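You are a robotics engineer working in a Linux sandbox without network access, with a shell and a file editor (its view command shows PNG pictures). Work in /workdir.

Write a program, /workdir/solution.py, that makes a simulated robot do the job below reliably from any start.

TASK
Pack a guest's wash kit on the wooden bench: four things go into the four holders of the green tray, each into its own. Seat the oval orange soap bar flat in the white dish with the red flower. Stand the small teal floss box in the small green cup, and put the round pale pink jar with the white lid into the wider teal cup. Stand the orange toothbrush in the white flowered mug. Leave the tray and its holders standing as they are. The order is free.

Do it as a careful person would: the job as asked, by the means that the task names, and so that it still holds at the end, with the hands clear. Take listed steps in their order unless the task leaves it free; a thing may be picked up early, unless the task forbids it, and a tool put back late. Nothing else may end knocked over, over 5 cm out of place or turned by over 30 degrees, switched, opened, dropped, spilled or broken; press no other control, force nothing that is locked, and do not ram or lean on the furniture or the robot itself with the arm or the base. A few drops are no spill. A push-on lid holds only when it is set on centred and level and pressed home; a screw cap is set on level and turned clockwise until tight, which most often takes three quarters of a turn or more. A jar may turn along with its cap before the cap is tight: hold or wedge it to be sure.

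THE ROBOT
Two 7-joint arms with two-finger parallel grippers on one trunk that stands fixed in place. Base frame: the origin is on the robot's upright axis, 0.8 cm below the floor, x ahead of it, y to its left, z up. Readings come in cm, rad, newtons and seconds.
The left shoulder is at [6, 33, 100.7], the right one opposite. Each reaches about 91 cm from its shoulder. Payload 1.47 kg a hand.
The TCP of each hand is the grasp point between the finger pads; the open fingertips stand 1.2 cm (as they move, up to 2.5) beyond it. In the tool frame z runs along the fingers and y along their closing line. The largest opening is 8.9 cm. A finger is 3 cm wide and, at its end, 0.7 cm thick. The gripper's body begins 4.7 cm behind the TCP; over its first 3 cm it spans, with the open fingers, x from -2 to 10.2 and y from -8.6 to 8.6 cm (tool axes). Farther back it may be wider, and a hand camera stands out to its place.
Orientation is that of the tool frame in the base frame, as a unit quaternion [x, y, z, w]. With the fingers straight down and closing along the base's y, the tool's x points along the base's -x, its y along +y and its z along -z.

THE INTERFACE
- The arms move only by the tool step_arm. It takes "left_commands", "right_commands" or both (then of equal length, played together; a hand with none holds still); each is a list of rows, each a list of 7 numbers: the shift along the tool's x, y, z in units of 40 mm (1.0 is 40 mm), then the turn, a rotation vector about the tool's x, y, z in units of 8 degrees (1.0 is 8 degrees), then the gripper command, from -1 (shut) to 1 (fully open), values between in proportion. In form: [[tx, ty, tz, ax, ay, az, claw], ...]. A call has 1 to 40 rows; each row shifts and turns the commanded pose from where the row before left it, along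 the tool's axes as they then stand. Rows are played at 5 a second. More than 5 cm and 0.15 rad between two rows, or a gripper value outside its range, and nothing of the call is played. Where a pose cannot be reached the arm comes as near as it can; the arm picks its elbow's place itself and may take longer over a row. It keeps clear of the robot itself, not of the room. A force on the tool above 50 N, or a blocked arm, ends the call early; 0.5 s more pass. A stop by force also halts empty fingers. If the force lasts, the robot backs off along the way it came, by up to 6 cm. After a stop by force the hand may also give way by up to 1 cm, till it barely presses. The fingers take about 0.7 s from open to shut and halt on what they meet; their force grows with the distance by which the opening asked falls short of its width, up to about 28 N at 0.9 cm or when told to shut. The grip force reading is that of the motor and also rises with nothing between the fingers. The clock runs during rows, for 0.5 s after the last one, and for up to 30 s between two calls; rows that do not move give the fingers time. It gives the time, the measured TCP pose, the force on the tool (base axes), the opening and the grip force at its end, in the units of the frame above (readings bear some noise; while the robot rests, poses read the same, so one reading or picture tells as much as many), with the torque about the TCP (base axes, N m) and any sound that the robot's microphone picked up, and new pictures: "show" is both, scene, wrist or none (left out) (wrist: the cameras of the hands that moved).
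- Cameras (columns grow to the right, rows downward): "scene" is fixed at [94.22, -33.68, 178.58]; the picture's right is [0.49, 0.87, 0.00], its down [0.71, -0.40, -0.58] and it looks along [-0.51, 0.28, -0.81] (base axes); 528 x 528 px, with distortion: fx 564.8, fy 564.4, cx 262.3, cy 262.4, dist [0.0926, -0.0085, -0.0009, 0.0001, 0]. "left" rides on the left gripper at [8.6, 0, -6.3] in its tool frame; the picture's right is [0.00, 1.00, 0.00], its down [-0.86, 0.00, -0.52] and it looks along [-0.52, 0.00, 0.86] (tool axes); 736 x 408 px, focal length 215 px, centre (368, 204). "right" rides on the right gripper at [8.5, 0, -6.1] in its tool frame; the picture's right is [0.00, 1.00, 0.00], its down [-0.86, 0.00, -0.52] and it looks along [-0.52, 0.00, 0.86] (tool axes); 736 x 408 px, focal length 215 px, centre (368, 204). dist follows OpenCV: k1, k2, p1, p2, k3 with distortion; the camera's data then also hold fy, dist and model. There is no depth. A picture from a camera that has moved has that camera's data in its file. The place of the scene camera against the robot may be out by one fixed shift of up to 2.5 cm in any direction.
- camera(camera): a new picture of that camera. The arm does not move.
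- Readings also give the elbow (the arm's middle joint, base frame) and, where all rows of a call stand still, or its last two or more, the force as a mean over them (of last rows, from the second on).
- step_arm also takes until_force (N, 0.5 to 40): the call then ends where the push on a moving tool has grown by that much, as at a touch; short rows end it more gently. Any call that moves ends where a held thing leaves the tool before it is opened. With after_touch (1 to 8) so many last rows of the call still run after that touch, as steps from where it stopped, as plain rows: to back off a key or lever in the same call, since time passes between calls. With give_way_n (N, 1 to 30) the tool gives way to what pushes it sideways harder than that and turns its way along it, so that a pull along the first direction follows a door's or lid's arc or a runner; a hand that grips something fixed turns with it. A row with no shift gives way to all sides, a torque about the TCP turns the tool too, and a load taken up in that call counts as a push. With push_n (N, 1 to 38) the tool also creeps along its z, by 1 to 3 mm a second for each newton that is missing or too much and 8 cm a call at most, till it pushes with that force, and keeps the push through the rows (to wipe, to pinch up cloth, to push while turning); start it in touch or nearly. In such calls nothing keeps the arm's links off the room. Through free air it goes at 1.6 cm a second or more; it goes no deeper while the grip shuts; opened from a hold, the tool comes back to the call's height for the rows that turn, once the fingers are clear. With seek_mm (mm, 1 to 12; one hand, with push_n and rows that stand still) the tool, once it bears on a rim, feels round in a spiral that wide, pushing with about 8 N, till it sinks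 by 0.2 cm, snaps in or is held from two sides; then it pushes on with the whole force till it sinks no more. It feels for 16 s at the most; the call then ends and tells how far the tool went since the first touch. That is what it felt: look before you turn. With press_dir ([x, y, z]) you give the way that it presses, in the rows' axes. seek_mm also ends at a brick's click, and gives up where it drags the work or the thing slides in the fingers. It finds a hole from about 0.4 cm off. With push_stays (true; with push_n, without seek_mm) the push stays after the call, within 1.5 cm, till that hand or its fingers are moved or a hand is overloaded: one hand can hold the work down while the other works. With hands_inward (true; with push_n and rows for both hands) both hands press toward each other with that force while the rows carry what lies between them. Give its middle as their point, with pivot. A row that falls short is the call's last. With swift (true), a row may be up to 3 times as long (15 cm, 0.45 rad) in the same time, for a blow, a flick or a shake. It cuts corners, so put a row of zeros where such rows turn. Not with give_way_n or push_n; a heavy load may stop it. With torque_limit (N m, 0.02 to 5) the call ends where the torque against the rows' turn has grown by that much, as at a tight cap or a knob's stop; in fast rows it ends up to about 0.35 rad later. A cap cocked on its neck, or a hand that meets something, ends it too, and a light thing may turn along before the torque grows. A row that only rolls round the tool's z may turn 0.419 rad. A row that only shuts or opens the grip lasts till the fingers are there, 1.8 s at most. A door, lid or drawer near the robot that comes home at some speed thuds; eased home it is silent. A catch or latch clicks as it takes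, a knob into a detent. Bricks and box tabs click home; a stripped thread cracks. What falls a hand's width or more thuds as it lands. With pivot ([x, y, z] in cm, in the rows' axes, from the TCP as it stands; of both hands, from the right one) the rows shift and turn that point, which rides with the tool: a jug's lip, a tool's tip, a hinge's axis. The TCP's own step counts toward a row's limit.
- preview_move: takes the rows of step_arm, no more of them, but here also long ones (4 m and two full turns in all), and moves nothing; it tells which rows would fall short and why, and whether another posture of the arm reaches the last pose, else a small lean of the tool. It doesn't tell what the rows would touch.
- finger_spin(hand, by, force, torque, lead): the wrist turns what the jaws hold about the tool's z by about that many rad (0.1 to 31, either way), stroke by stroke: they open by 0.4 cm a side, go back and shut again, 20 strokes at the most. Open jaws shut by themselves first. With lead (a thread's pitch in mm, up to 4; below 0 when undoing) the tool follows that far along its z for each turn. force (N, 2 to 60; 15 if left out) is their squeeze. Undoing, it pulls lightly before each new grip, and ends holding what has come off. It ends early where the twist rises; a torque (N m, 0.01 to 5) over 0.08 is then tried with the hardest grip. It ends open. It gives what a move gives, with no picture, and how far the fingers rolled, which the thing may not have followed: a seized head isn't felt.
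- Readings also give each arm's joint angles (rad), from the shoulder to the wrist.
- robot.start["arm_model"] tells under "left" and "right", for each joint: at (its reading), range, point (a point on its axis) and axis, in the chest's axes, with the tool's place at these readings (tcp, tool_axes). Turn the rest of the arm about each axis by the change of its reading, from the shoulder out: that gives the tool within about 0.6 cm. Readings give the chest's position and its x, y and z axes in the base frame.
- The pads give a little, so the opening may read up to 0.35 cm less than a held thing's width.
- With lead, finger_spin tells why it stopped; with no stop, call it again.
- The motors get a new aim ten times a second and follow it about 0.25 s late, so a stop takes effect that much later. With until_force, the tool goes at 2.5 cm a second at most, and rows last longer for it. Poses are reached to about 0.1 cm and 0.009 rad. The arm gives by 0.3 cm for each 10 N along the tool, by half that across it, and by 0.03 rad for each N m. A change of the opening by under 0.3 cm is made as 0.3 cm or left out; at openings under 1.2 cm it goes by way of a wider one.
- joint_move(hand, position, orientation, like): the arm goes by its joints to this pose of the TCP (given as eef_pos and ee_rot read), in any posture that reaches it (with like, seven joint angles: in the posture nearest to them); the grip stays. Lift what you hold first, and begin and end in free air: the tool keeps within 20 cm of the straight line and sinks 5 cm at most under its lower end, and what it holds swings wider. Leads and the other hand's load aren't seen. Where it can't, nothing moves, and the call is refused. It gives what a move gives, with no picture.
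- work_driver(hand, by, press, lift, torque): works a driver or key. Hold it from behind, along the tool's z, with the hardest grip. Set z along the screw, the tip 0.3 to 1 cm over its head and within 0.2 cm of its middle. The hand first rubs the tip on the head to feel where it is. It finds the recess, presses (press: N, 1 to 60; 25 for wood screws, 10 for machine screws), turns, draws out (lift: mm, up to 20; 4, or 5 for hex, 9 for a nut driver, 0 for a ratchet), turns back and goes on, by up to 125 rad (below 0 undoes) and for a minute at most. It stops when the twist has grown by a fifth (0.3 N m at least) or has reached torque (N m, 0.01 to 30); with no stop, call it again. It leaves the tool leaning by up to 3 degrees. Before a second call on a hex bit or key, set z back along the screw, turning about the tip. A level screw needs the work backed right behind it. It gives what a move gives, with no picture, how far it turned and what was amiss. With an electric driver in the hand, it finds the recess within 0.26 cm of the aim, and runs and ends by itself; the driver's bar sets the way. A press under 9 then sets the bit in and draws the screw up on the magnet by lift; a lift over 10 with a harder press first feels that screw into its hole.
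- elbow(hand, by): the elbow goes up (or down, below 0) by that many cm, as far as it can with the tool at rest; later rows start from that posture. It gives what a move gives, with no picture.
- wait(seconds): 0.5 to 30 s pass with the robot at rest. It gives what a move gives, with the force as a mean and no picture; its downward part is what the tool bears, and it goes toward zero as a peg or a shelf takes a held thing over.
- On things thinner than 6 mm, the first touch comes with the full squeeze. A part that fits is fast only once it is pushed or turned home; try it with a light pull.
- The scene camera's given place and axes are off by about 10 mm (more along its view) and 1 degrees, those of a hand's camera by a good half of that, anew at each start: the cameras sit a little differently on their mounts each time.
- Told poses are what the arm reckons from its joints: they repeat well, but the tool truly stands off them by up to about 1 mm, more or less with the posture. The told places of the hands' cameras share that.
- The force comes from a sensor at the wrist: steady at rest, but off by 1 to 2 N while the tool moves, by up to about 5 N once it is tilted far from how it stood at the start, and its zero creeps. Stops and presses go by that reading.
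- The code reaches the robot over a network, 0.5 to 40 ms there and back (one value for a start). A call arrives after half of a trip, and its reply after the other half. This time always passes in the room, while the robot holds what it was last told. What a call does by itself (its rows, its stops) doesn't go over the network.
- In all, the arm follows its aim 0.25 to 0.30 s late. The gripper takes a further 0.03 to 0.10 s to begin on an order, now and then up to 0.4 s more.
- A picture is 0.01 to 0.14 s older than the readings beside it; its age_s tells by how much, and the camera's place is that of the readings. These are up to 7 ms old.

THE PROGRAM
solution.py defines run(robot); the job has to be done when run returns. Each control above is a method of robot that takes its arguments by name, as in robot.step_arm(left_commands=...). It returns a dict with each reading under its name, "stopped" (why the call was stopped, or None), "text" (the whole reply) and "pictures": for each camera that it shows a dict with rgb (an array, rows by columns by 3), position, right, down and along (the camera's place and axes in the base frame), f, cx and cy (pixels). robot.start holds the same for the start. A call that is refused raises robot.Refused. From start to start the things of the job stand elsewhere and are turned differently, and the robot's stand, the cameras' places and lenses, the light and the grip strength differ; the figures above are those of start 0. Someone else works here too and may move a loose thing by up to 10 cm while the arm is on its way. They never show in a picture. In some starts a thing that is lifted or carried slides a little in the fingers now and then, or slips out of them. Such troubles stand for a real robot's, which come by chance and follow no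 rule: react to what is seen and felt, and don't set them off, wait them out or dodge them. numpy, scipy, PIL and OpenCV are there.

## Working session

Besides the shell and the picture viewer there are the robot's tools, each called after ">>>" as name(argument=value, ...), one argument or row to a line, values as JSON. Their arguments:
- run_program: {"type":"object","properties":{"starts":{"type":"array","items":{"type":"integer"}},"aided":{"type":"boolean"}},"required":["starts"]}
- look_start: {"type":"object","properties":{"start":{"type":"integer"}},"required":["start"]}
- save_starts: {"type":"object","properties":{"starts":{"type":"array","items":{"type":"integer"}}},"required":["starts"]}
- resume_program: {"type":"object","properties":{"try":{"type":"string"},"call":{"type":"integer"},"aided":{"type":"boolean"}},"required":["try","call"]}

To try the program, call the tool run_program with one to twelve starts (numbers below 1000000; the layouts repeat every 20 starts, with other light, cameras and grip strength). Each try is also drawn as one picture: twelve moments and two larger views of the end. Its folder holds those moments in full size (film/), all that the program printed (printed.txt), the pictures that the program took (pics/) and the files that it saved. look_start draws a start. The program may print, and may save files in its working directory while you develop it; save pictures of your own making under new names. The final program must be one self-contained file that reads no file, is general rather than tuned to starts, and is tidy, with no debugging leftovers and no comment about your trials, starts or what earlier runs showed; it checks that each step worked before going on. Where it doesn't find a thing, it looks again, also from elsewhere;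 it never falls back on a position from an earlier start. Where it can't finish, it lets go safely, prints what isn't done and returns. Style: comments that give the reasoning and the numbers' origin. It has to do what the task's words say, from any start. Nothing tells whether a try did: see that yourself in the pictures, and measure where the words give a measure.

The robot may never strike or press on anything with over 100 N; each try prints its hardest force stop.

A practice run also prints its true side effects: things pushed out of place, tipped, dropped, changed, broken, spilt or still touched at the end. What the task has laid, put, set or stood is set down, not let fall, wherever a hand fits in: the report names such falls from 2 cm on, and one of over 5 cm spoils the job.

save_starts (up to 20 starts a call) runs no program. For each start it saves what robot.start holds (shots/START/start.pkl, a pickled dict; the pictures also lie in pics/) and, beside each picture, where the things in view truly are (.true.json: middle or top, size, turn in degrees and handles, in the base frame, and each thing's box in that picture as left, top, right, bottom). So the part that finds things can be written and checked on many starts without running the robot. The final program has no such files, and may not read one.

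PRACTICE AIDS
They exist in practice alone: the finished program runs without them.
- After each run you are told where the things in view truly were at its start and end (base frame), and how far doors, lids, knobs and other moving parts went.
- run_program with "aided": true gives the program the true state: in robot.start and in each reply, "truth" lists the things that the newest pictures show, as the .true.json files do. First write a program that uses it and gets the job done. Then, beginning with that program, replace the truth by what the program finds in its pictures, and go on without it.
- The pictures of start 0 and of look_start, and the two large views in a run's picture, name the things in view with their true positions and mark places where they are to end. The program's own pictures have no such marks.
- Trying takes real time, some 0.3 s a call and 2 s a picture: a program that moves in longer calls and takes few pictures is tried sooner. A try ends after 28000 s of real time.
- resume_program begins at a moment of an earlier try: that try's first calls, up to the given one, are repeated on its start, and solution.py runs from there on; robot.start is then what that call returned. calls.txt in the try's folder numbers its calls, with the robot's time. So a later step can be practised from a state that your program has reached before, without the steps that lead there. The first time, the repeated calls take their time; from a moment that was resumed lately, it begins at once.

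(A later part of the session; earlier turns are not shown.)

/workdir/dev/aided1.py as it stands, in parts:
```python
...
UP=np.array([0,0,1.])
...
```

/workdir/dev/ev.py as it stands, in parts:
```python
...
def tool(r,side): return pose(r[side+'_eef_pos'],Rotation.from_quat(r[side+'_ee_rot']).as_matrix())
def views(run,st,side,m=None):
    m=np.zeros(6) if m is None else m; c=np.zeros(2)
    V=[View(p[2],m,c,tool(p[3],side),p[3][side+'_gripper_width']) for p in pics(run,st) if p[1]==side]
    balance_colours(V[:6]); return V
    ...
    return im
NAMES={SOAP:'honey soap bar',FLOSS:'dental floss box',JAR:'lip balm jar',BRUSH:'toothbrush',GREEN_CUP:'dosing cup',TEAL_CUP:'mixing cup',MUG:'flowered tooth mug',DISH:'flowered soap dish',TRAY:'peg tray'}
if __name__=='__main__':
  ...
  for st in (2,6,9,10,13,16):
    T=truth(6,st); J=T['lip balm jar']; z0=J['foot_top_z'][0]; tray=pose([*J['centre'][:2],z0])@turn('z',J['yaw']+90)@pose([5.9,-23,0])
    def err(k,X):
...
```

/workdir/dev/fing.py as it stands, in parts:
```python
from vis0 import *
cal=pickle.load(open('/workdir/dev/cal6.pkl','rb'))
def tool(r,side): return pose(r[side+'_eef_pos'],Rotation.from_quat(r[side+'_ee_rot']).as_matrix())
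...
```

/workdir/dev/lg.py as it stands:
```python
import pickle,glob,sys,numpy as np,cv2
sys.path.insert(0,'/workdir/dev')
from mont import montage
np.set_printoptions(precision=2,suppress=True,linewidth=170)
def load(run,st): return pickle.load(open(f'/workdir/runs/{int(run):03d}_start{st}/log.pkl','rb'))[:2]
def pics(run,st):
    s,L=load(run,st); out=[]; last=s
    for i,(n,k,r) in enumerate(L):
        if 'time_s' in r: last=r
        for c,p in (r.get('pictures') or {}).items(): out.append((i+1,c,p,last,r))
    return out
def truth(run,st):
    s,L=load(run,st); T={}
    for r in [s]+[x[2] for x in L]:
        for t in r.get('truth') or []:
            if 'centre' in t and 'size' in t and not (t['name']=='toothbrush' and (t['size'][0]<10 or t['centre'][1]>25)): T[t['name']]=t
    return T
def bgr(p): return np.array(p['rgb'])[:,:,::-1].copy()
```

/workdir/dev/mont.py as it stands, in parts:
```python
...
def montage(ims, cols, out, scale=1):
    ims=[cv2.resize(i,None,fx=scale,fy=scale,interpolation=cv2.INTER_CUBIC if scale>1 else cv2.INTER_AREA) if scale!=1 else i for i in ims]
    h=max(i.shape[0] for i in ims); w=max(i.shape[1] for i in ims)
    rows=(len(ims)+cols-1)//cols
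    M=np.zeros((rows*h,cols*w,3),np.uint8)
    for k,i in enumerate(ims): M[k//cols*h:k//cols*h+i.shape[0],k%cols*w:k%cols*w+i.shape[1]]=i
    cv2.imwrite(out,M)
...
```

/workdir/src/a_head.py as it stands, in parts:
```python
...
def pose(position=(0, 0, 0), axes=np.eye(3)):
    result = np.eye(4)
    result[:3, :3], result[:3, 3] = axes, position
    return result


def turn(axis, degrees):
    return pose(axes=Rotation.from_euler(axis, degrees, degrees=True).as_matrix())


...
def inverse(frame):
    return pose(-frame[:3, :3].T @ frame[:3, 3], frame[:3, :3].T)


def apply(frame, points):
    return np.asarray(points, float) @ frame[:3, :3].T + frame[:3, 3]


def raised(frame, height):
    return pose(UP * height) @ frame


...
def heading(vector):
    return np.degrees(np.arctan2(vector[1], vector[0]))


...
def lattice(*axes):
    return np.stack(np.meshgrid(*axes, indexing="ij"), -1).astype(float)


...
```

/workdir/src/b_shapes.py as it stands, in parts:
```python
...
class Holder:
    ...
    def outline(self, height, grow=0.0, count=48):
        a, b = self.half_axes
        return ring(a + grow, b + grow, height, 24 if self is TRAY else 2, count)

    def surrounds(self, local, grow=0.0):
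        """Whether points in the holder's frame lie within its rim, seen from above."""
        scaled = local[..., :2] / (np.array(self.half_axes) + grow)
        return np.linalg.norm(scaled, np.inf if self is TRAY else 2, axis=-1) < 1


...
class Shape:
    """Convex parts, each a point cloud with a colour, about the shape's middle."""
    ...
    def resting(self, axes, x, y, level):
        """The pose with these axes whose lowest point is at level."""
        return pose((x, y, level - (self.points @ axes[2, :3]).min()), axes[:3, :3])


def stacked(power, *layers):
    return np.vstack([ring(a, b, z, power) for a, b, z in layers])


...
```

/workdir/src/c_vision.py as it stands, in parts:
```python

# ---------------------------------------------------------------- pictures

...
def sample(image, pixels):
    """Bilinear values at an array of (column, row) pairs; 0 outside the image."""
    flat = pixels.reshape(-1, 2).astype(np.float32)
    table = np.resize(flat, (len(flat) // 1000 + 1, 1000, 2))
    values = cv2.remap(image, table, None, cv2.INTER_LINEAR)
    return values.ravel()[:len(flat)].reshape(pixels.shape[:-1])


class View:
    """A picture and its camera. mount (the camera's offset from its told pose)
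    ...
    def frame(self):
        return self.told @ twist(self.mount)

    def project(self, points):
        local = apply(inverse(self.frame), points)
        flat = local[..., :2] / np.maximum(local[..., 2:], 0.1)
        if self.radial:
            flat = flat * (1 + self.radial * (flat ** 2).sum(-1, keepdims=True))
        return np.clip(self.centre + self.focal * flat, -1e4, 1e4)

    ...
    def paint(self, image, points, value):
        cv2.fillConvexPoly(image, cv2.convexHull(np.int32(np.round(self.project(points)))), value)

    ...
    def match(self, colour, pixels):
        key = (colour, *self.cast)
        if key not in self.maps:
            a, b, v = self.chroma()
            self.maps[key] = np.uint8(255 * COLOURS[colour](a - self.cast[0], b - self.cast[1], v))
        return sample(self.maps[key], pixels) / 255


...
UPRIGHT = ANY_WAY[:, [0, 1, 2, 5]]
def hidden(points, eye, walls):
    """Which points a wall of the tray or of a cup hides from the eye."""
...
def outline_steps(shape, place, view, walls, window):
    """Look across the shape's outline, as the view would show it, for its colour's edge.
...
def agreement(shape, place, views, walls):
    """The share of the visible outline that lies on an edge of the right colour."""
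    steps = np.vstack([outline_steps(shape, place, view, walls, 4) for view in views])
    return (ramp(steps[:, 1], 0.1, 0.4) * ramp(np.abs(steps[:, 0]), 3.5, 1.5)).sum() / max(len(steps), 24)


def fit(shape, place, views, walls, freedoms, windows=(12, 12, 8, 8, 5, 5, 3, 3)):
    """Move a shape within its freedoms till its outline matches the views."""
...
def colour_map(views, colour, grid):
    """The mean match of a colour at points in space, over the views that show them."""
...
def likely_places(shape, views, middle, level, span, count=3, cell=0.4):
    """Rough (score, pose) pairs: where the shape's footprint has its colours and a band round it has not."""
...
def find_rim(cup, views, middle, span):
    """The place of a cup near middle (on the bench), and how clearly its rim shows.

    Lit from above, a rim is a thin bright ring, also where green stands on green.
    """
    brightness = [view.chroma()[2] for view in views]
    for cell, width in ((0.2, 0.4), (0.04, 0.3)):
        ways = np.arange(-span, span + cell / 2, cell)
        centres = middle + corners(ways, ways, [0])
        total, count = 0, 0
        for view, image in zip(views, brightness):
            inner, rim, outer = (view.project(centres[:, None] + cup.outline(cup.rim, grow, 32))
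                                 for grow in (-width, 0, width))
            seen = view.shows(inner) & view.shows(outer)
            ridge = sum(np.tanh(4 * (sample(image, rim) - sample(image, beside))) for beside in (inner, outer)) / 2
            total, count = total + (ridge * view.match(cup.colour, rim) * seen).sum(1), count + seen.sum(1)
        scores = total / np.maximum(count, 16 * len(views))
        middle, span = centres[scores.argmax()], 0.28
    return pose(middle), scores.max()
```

View /workdir/view/a.png

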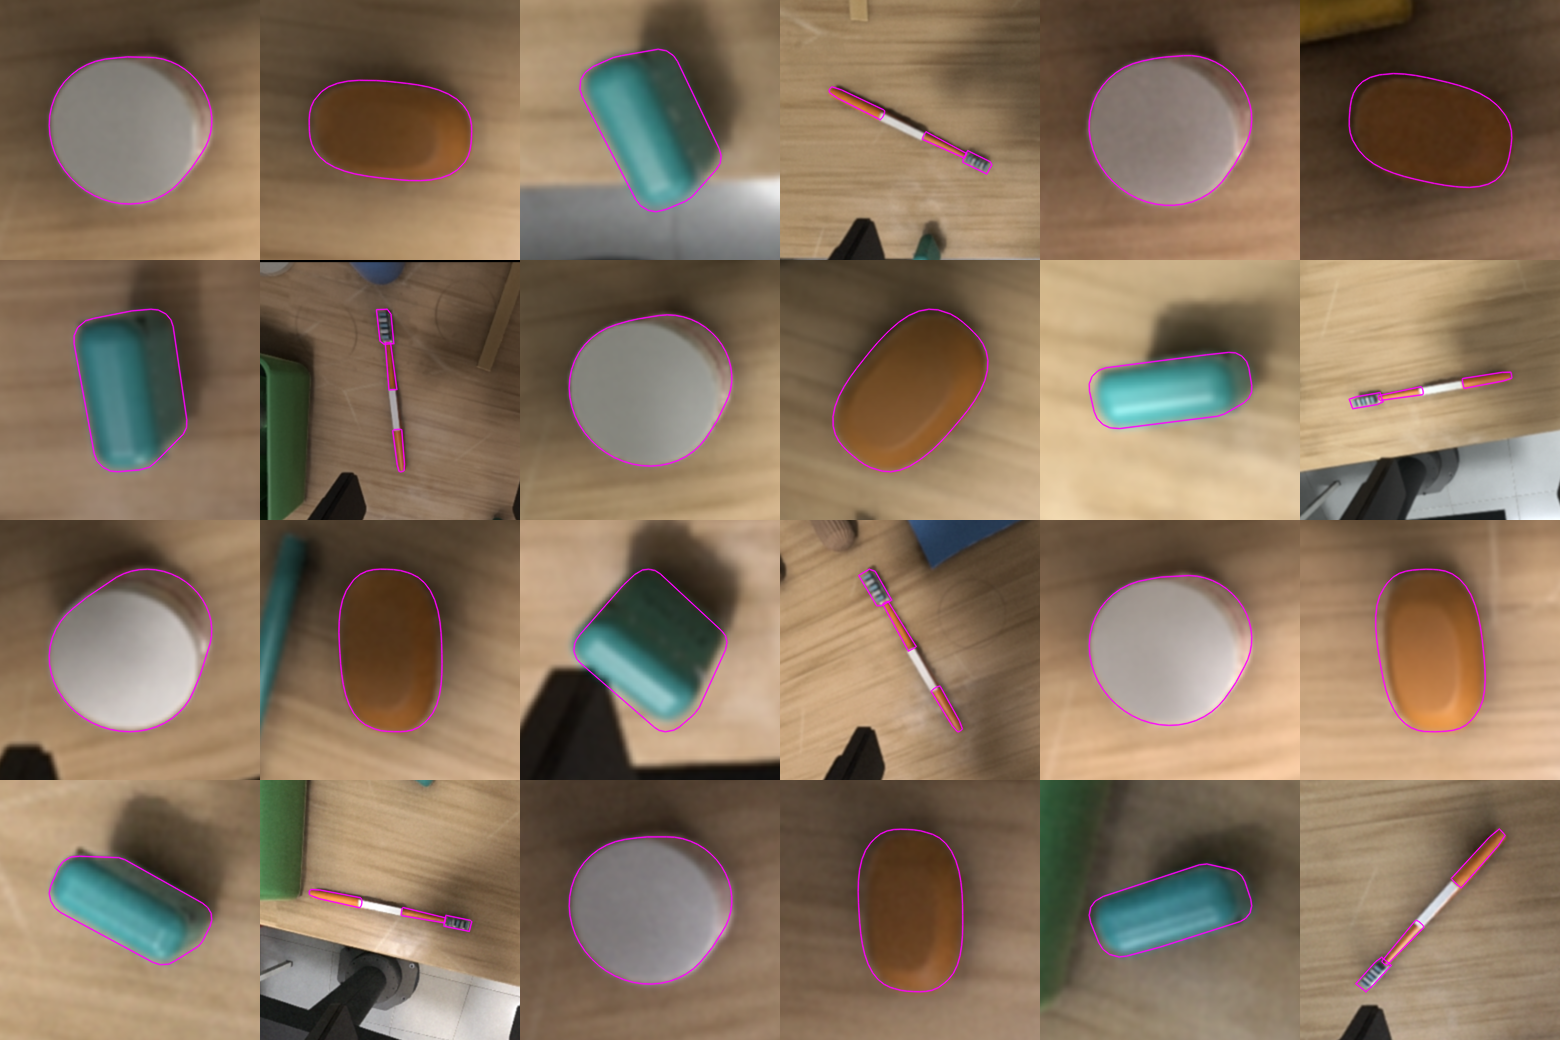

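```bash
cd /workdir; python3 - <<'EOF'
p='src/c_vision.py'; s=open(p).read()
s=s.replace("for cell, width in ((0.2, 0.4), (0.04, 0.3)):","for cell, width in ((0.2, 0.4), (0.04, 0.3)):")
s=s.replace("""            total, count = total + (ridge * view.match(cup.colour, rim) * seen).sum(1), count + seen.sum(1)
""","""            if cell > 0.1:      # colour picks the cup, but would pull the fine search toward its body
                ridge *= view.match(cup.colour, rim)
            total, count = total + (ridge * seen).sum(1), count + seen.sum(1)
""")
s+='''

def find_tray(views):
    """The tray's place on the bench, at whatever height within the arms' reach, or None."""
    guesses = [likely_places(TRAY_SHAPE, views, (60, 0), level, (50, 70), 1, 1.0)[0] for level in range(70, 104, 3)]
    place = max(guesses, key=lambda pair: pair[0])[1]
    place = fit(TRAY_SHAPE, place, views, {}, UPRIGHT, (25, 25, 20, 20, 15, 15))
    # Uncalibrated cameras disagree by some pixels, so each may confirm it by itself.
    if max(agreement(TRAY_SHAPE, fit(TRAY_SHAPE, place, [view], {}, UPRIGHT), [view], {}) for view in views) > 0.5:
        return raised(place, -TRAY.rim / 2)
    return None


def find_clutter(views, tray, things):
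    """Points that fill whatever else stands on the bench, and points of bare bench.

    A point is taken as filled if hardly any view sees the bench or the tray through it.
    """
    level = tray[2, 3]
    grid = lattice(np.arange(-25, 45), np.arange(-80, 80), np.arange(0.5, 14))
    space = apply(tray, grid)
    wood = colour_map(views, "wood", space[:, :, 0] - UP * 0.5)
    bench = np.zeros(wood.shape, np.uint8)
    boards = cv2.morphologyEx(np.uint8(wood > 0.6), cv2.MORPH_OPEN, np.ones((5, 5)))
    cv2.fillConvexPoly(bench, cv2.convexHull(cv2.findNonZero(boards)), 1)
    points = space[(bench > 0) & ~TRAY.surrounds(grid[:, :, 0], 1.5)].reshape(-1, 3)
    edge = apply(tray, grid[cv2.erode(bench, np.ones((3, 3))) > 0, 0] * (1, 1, 0))
    clear, count = 0, 0
    for view in views:
        # Pixels of the four things, or beyond the bench's edge, say nothing.
        usable = view.open.copy()
        for shape, place in things.items():
            view.paint(usable, apply(place, shape.points), 0)
        pixels, eye = view.project(points), view.frame[:3, 3]
        behind = eye + (points - eye) * (level - eye[2]) / (points[:, 2:] - eye[2])
        front = apply(inverse(tray), edge)[:, 0].min()
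        seen = (sample(cv2.erode(usable, np.ones((7, 7))), pixels) > 250) & (apply(inverse(tray), behind)[:, 0] > front)
        through = np.maximum(view.match("wood", pixels), view.match("green", pixels) * hidden(points, eye, {}))
        tray_mask = np.zeros_like(usable)
        view.paint(tray_mask, apply(tray, np.vstack([TRAY.outline(0, 0.3), TRAY.outline(TRAY.rim, 0.3)])), 1)
        over_tray = sample(tray_mask, pixels) > 0
        seen &= ~hidden(points, eye, {TRAY: tray})
        clear, count = clear + seen * np.maximum(through, over_tray), count + seen
    return points[(count >= 3) & (clear <= 0.25 * count)], space[wood > 0.6, 0] - UP * 0.5
'''
open(p,'w').write(s)
EOF
cat > dev/ev2.py <<'EOF'
from ev import *
cal=pickle.load(open('/workdir/dev/cal6.pkl','rb'))
o=''
for i in range(20):
    s=pickle.load(open(f'/workdir/shots/{i}/start.pkl','rb')); import json
    J=[t for c in ('scene','left') for t in json.load(open(f'/workdir/shots/{i}/pics/000_{c}.true.json'))['things'] if t['name']=='lip balm jar'][0]
    tray=pose([*J['centre'][:2],J['foot_top_z'][0]])@turn('z',J['yaw']+90)@pose([6.1,-23,0])
    V=[View(s['pictures']['scene'])]+[View(s['pictures'][h],tool=tool(s,h),opening=8.87) for h in('left','right')]
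    X=find_tray(V); o+=f"{i}: {None if X is None else (np.round(X[:3,3]-tray[:3,3],1),round(heading(X[:3,0])-heading(tray[:3,0])))}  ".replace('array','')
print(o)
D=[]; ims=[]
for st in (2,6,9,10,13,16):
    T=truth(6,st); J=T['lip balm jar']; z=cal[st,'left'][1]; tray=pose([*J['centre'][:2],z])@turn('z',J['yaw']+90)@pose([6.1,-23,0])
    V={s:views(6,st,s,cal[st,s][0]) for s in ('left','right')}
    th={sh:sh.resting(turn('z',T[NAMES[sh]]['yaw']),*T[NAMES[sh]]['centre'][:2],z) for sh in HOLDER_OF}
    D.append((th[SOAP],V['left'][1:5]+V['left'][8:]))
    t=time.time(); pts,bare=find_clutter(V['left']+V['right'],tray,th); t=time.time()-t
    H=np.zeros((70,160)); q=apply(inverse(tray),pts); np.maximum.at(H,(np.round(q[:,0]).astype(int)+25,np.round(q[:,1]).astype(int)+80),q[:,2]+.5)
    im=cv2.applyColorMap(np.uint8(H*18),cv2.COLORMAP_JET); im[H==0]=0; q=apply(inverse(tray),bare); m=np.zeros(H.shape,bool); m[np.round(q[:,0]).astype(int)+25,np.round(q[:,1]).astype(int)+80]=1; im[m&(H==0)]=90
    im=cv2.resize(im,None,fx=5,fy=5,interpolation=0); cv2.putText(im,f'{st} {t:.1f}s {len(pts)}',(5,20),0,.6,(255,255,255)); ims.append(im)
montage(ims,2,'/workdir/view/a.png')
from scipy.optimize import minimize
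def mk(x):
    p,a,b,i1,i2,z0,z1=x
    return Shape('s',[(stacked(p,*[(a-i,b-i*.85,s*z) for i,z in((0,z0),(i1,z1),(i2,1.5)) for s in(1,-1)]),'orange')])
def cost(x):
    sh=mk(x); g=np.vstack([outline_steps(sh,X,v,{},4) for X,W in D for v in W]); g=g[g[:,1]>.4]; return np.mean(np.minimum(g[:,0]**2,4))
x0=[2.8,3.2,1.95,.2,.7,.4,1.1]; o=minimize(cost,x0,method='Nelder-Mead',options=dict(maxfev=300)); print(cost(x0),o.x,o.fun)
EOF
cd dev; python3 ev2.py
```

```text
0: (([-0.5,  0.7,  0. ]), 0)  1: (([-0.9,  0.5,  0.7]), -2)  2: (([-0.5,  0.6, -0. ]), -1)  3: (([ 0.3, -0.5, -0. ]), 0)  4: (([-0.2,  0.5, -1.5]), 0)  5: (([-0.5,  0.2,  1.4]), 0)  6: (([-0.1, -0.4, -0.4]), 0)  7: (([-0.8,  0.6,  0.8]), 0)  8: (([-0.8, -0.8, -0.4]), 0)  9: (([-0.7, -0.9,  1.4]), 0)  10: (([-0.4,  0.2,  0.5]), 0)  11: (([ 0.5, -0.1,  0.3]), -1)  12: (([-0.6,  1. , -0.1]), -1)  13: (([ 0.7,  0.2, -0.4]), 0)  14: (([-0.6, -1.2, -1.7]), 1)  15: (([ 0.6,  0.8, -0.3]), 0)  16: (([ 0.1, -0.6, -1.2]), 1)  17: (([-0.2,  0.2,  0.6]), 0)  18: (([-0.8,  0. ,  0.8]), 0)  19: (([-0.1,  0.5,  0.3]), 1)  
1.4683828039922278 [ 2.61  3.21  1.98  0.41  0.86  0.16 -0.48] 0.6264477561169371
```

View /workdir/view/a.png

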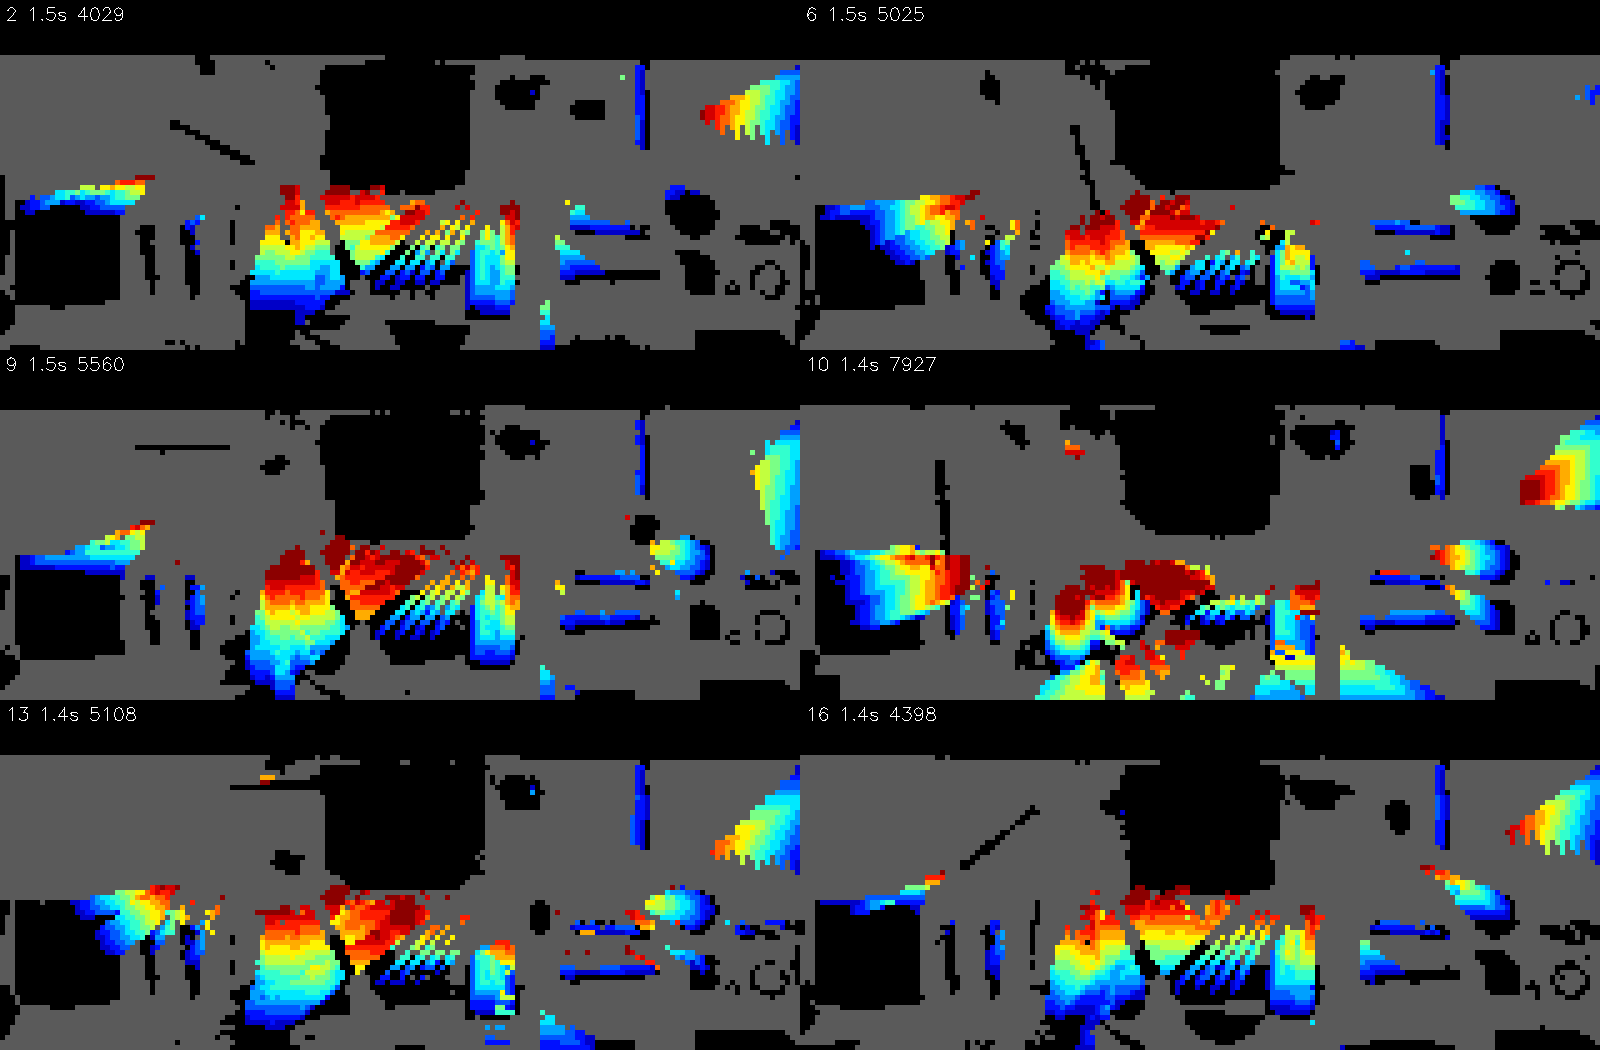

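```bash
cd /workdir && ls -la . src dev && cat src/a_head.py src/b_shapes.py
```

```text
.:
total 44
drwxr-xr-x  9 agent agent 4096 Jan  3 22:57 .
drwxr-xr-x 22 root  root  4096 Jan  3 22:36 ..
drwxr-xr-x  2 agent agent 4096 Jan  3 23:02 dev
drwxr-xr-x  2 agent agent 4096 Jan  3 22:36 pics
drwxr-xr-x 12 agent agent 4096 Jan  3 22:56 runs
drwxr-xr-x 22 agent agent 4096 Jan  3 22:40 shots
-rw-r--r--  1 agent agent 4465 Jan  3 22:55 solution.py
drwxr-xr-x  2 agent agent 4096 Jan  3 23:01 src
drwxr-xr-x  3 agent agent 4096 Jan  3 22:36 start0
drwxr-xr-x  2 agent agent 4096 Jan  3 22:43 view

dev:
total 60
drwxr-xr-x 2 agent agent 4096 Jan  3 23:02 .
drwxr-xr-x 9 agent agent 4096 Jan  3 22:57 ..
-rw-r--r-- 1 agent agent 6231 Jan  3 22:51 aided1.py
-rw-r--r-- 1 agent agent 2729 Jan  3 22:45 base0.py
-rw-r--r-- 1 agent agent 1404 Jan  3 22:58 cal6.pkl
-rw-r--r-- 1 agent agent 2200 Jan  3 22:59 col.py
-rw-r--r-- 1 agent agent 2876 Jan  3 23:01 ev.py
-rw-r--r-- 1 agent agent 2173 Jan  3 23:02 ev2.py
-rw-r--r-- 1 agent agent 1426 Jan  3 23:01 fing.py
-rw-r--r-- 1 agent agent  810 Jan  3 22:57 lg.py
-rw-r--r-- 1 agent agent  727 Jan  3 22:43 mont.py
-rw-r--r-- 1 agent agent 1575 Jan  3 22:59 rim.py
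-rw-r--r-- 1 agent agent 4211 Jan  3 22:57 vis0.py

src:
total 40
drwxr-xr-x 2 agent agent  4096 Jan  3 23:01 .
drwxr-xr-x 9 agent agent  4096 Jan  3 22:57 ..
-rw-r--r-- 1 agent agent  2924 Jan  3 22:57 a_head.py
-rw-r--r-- 1 agent agent  4673 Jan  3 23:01 b_shapes.py
-rw-r--r-- 1 agent agent 18116 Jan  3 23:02 c_vision.py
"""Pack a wash kit: soap, floss box, jar and toothbrush go into their holders.

Outline
  1. Both hand cameras survey the bench. The wood grain calibrates their mounts
     and gives the bench's height.
  2. The tray, the holders and the four things are measured by fitting their
     known outlines to several pictures at once.
  3. For each thing a grip is chosen that the arm reaches, and that keeps the
     hand clear, both where the thing lies and at its holder.
  4. The thing is looked at again before the grip, in the hand and in the
     holder. If it has moved, slid or fallen, the step is planned anew.

Lengths are in cm, angles in degrees unless they are joint angles or rotation
vectors, and poses are 4 x 4 matrices in the base frame.
"""
import itertools

import cv2
import numpy as np
from scipy import ndimage
from scipy.optimize import least_squares
from scipy.spatial import cKDTree
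from scipy.spatial.transform import Rotation

UP = np.array([0.0, 0.0, 1.0])


class Setback(Exception):
    """A step did not work out; the caller looks again and plans anew."""


# ---------------------------------------------------------------- geometry

def pose(position=(0, 0, 0), axes=np.eye(3)):
    result = np.eye(4)
    result[:3, :3], result[:3, 3] = axes, position
    return result


def turn(axis, degrees):
    return pose(axes=Rotation.from_euler(axis, degrees, degrees=True).as_matrix())


def twist(six):
    """The pose made of a shift and a rotation vector."""
    return pose(six[:3], cv2.Rodrigues(np.array(six[3:], float))[0])


def inverse(frame):
    return pose(-frame[:3, :3].T @ frame[:3, 3], frame[:3, :3].T)


def apply(frame, points):
    return np.asarray(points, float) @ frame[:3, :3].T + frame[:3, 3]


def raised(frame, height):
    return pose(UP * height) @ frame


def unit(vectors):
    return vectors / np.maximum(np.linalg.norm(vectors, axis=-1, keepdims=True), 1e-9)


def heading(vector):
    return np.degrees(np.arctan2(vector[1], vector[0]))


def angle_between(a, b):
    return np.degrees(np.arccos(np.clip(unit(a) @ unit(b), -1, 1)))


def wrapped(degrees):
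    return (degrees + 180) % 360 - 180


def distance(a, b):
    return np.linalg.norm(a[:3, 3] - b[:3, 3])


def pointing_down(yaw, tilt=0.0):
    """Tool axes with the camera's side toward yaw, the fingers leant that way by tilt."""
    return turn("z", yaw) @ turn("x", 180) @ turn("y", tilt)


def ring(a, b, z, power=2.0, count=48):
    """Points round a level ellipse; a power over 2 makes it squarer."""
    t = np.linspace(0, 2 * np.pi, count, endpoint=False)
    radius = (np.abs(np.cos(t)) ** power + np.abs(np.sin(t)) ** power) ** (-1 / power)
    return np.column_stack([a * radius * np.cos(t), b * radius * np.sin(t), np.full(count, z)])


def lattice(*axes):
    return np.stack(np.meshgrid(*axes, indexing="ij"), -1).astype(float)


def corners(*spans):
    return lattice(*spans).reshape(-1, 3)


# ---------------------------------------------------------------- the hand

FULL_OPENING = 8.9


def fingertip_reach(opening):
    """How far the fingertips stand beyond the TCP: 1.2 when open, 2.5 at most.

    The fingers swing on 5.5 cm links, which hang straight at an opening of 1.8.
    """
    return np.sqrt(5.5 ** 2 - ((opening - 1.8) / 2) ** 2) - 3.0


def hand_boxes(opening):
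    """The hand's +y half as boxes (x, y and z spans) in the tool frame.

    The figures are the robot's stated ones, filled in from rectified pictures.
    """
    half, tip = opening / 2, fingertip_reach(opening)
    return np.array([
        [(-1.5, 1.5), (half, half + 0.75), (tip - 4, tip)],               # finger
        [(-1.0, 1.0), (half, half + 1.35), (tip - 4, tip - 1.15)],        # its rib
        [(-1.6, 1.6), (half - 0.3, half + 2.2), (tip - 5.2, tip - 4)],    # knuckle
        [(-1.6, 1.6), (half - 3.0, half + 4.2), (-8, tip - 5.2)],         # links
        [(-2.3, 2.3), (-5.3, 5.3), (-8, -4.7)],                           # palm
        [(-5.5, 3.8), (-6.0, 6.0), (-16, -8)],                            # motor
        [(6.5, 10.3), (-1.4, 1.4), (-9, -4.7)],                           # camera
        [(3.0, 9.0), (-0.7, 0.7), (-13, -7)],                             # its stalk
        [(-4.0, 4.0), (-4.0, 4.0), (-29, -16)],                           # wrist
    ])


# ---------------------------------------------------------------- the wash kit
# Sizes are those of the things themselves. Heights count from the bench.

class Holder:
    def __init__(self, name, colour, half_axes, rim, floor):
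        self.name, self.colour, self.half_axes = name, colour, half_axes
        self.rim, self.floor = rim, floor

    def outline(self, height, grow=0.0, count=48):
        a, b = self.half_axes
        return ring(a + grow, b + grow, height, 24 if self is TRAY else 2, count)

    def surrounds(self, local, grow=0.0):
        """Whether points in the holder's frame lie within its rim, seen from above."""
        scaled = local[..., :2] / (np.array(self.half_axes) + grow)
        return np.linalg.norm(scaled, np.inf if self is TRAY else 2, axis=-1) < 1


TRAY = Holder("green tray", "green", (9.9, 12.9), 6.0, 0.4)
DISH = Holder("flowered dish", "pale", (7.0, 4.6), 2.7, 1.0)
GREEN_CUP = Holder("green cup", "green", (3.05, 3.05), 6.45, 0.9)
TEAL_CUP = Holder("teal cup", "teal", (3.45, 3.45), 7.45, 0.9)
MUG = Holder("flowered mug", "pale", (3.3, 3.3), 10.95, 1.0)
CUPS = (GREEN_CUP, TEAL_CUP, MUG)


class Shape:
    """Convex parts, each a point cloud with a colour, about the shape's middle."""

    def __init__(self, name, parts, rests=(np.eye(4),)):
        self.name, self.parts = name, parts
        self.rests = rests                # the ways it can lie on a level top
        self.points = np.vstack([points for points, _ in parts])

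    def resting(self, axes, x, y, level):
        """The pose with these axes whose lowest point is at level."""
        return pose((x, y, level - (self.points @ axes[2, :3]).min()), axes[:3, :3])


def stacked(power, *layers):
    return np.vstack([ring(a, b, z, power) for a, b, z in layers])


def rounded_box(half_sizes, radius):
    ball = unit(corners(*[(-1, -0.4, 0, 0.4, 1)] * 3))
    inner = corners(*[(radius - half, half - radius) for half in half_sizes])
    return np.vstack([corner + radius * ball[(ball * corner >= 0).all(1)] for corner in inner])


def rod(*stations):
    """A piece of the toothbrush's stem, from (x, radius) pairs."""
    return np.vstack([ring(r, r, x, count=12)[:, [2, 0, 1]] for x, r in stations])


SOAP = Shape("soap bar",
             [(stacked(2.8, (2.5, 1.3, -1.5), (3.0, 1.8, -1.1), (3.2, 1.95, -0.4),
                       (3.2, 1.95, 0.4), (3.0, 1.8, 1.1), (2.5, 1.3, 1.5)), "orange")],
             [np.eye(4), turn("x", 90)])
FLOSS = Shape("floss box", [(rounded_box((2.1, 0.9, 2.4), 0.6), "teal")],
              [np.eye(4), turn("x", 90), turn("y", 90)])
JAR = Shape("jar", [(stacked(2, (2.5, 2.5, -2.05), (2.6, 2.6, 0.65), (2.6, 2.6, 2.05)), "pale")],
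            [np.eye(4), turn("y", 90)])
# x runs from the butt to the head. The stem's white middle is left out.
BRUSH = Shape("toothbrush",
              [(rod((-9.45, 0.35), (-8.5, 0.5), (-3.8, 0.58)), "orange"),
               (rod((1.25, 0.48), (6.4, 0.3)), "orange"),
               (corners((6.4, 9.4), (-0.58, 0.58), (-0.4, 1.0)), "pale")])
TRAY_SHAPE = Shape("tray", [(np.vstack([TRAY.outline(-3, -0.3), TRAY.outline(3)]), "green")])
DISH_SHAPE = Shape("dish", [(stacked(2, (5.0, 3.0, -1.1), (7.05, 4.6, 1.1)), "pale")])

HOLDER_OF = {JAR: TEAL_CUP, SOAP: DISH, FLOSS: GREEN_CUP, BRUSH: MUG}
```

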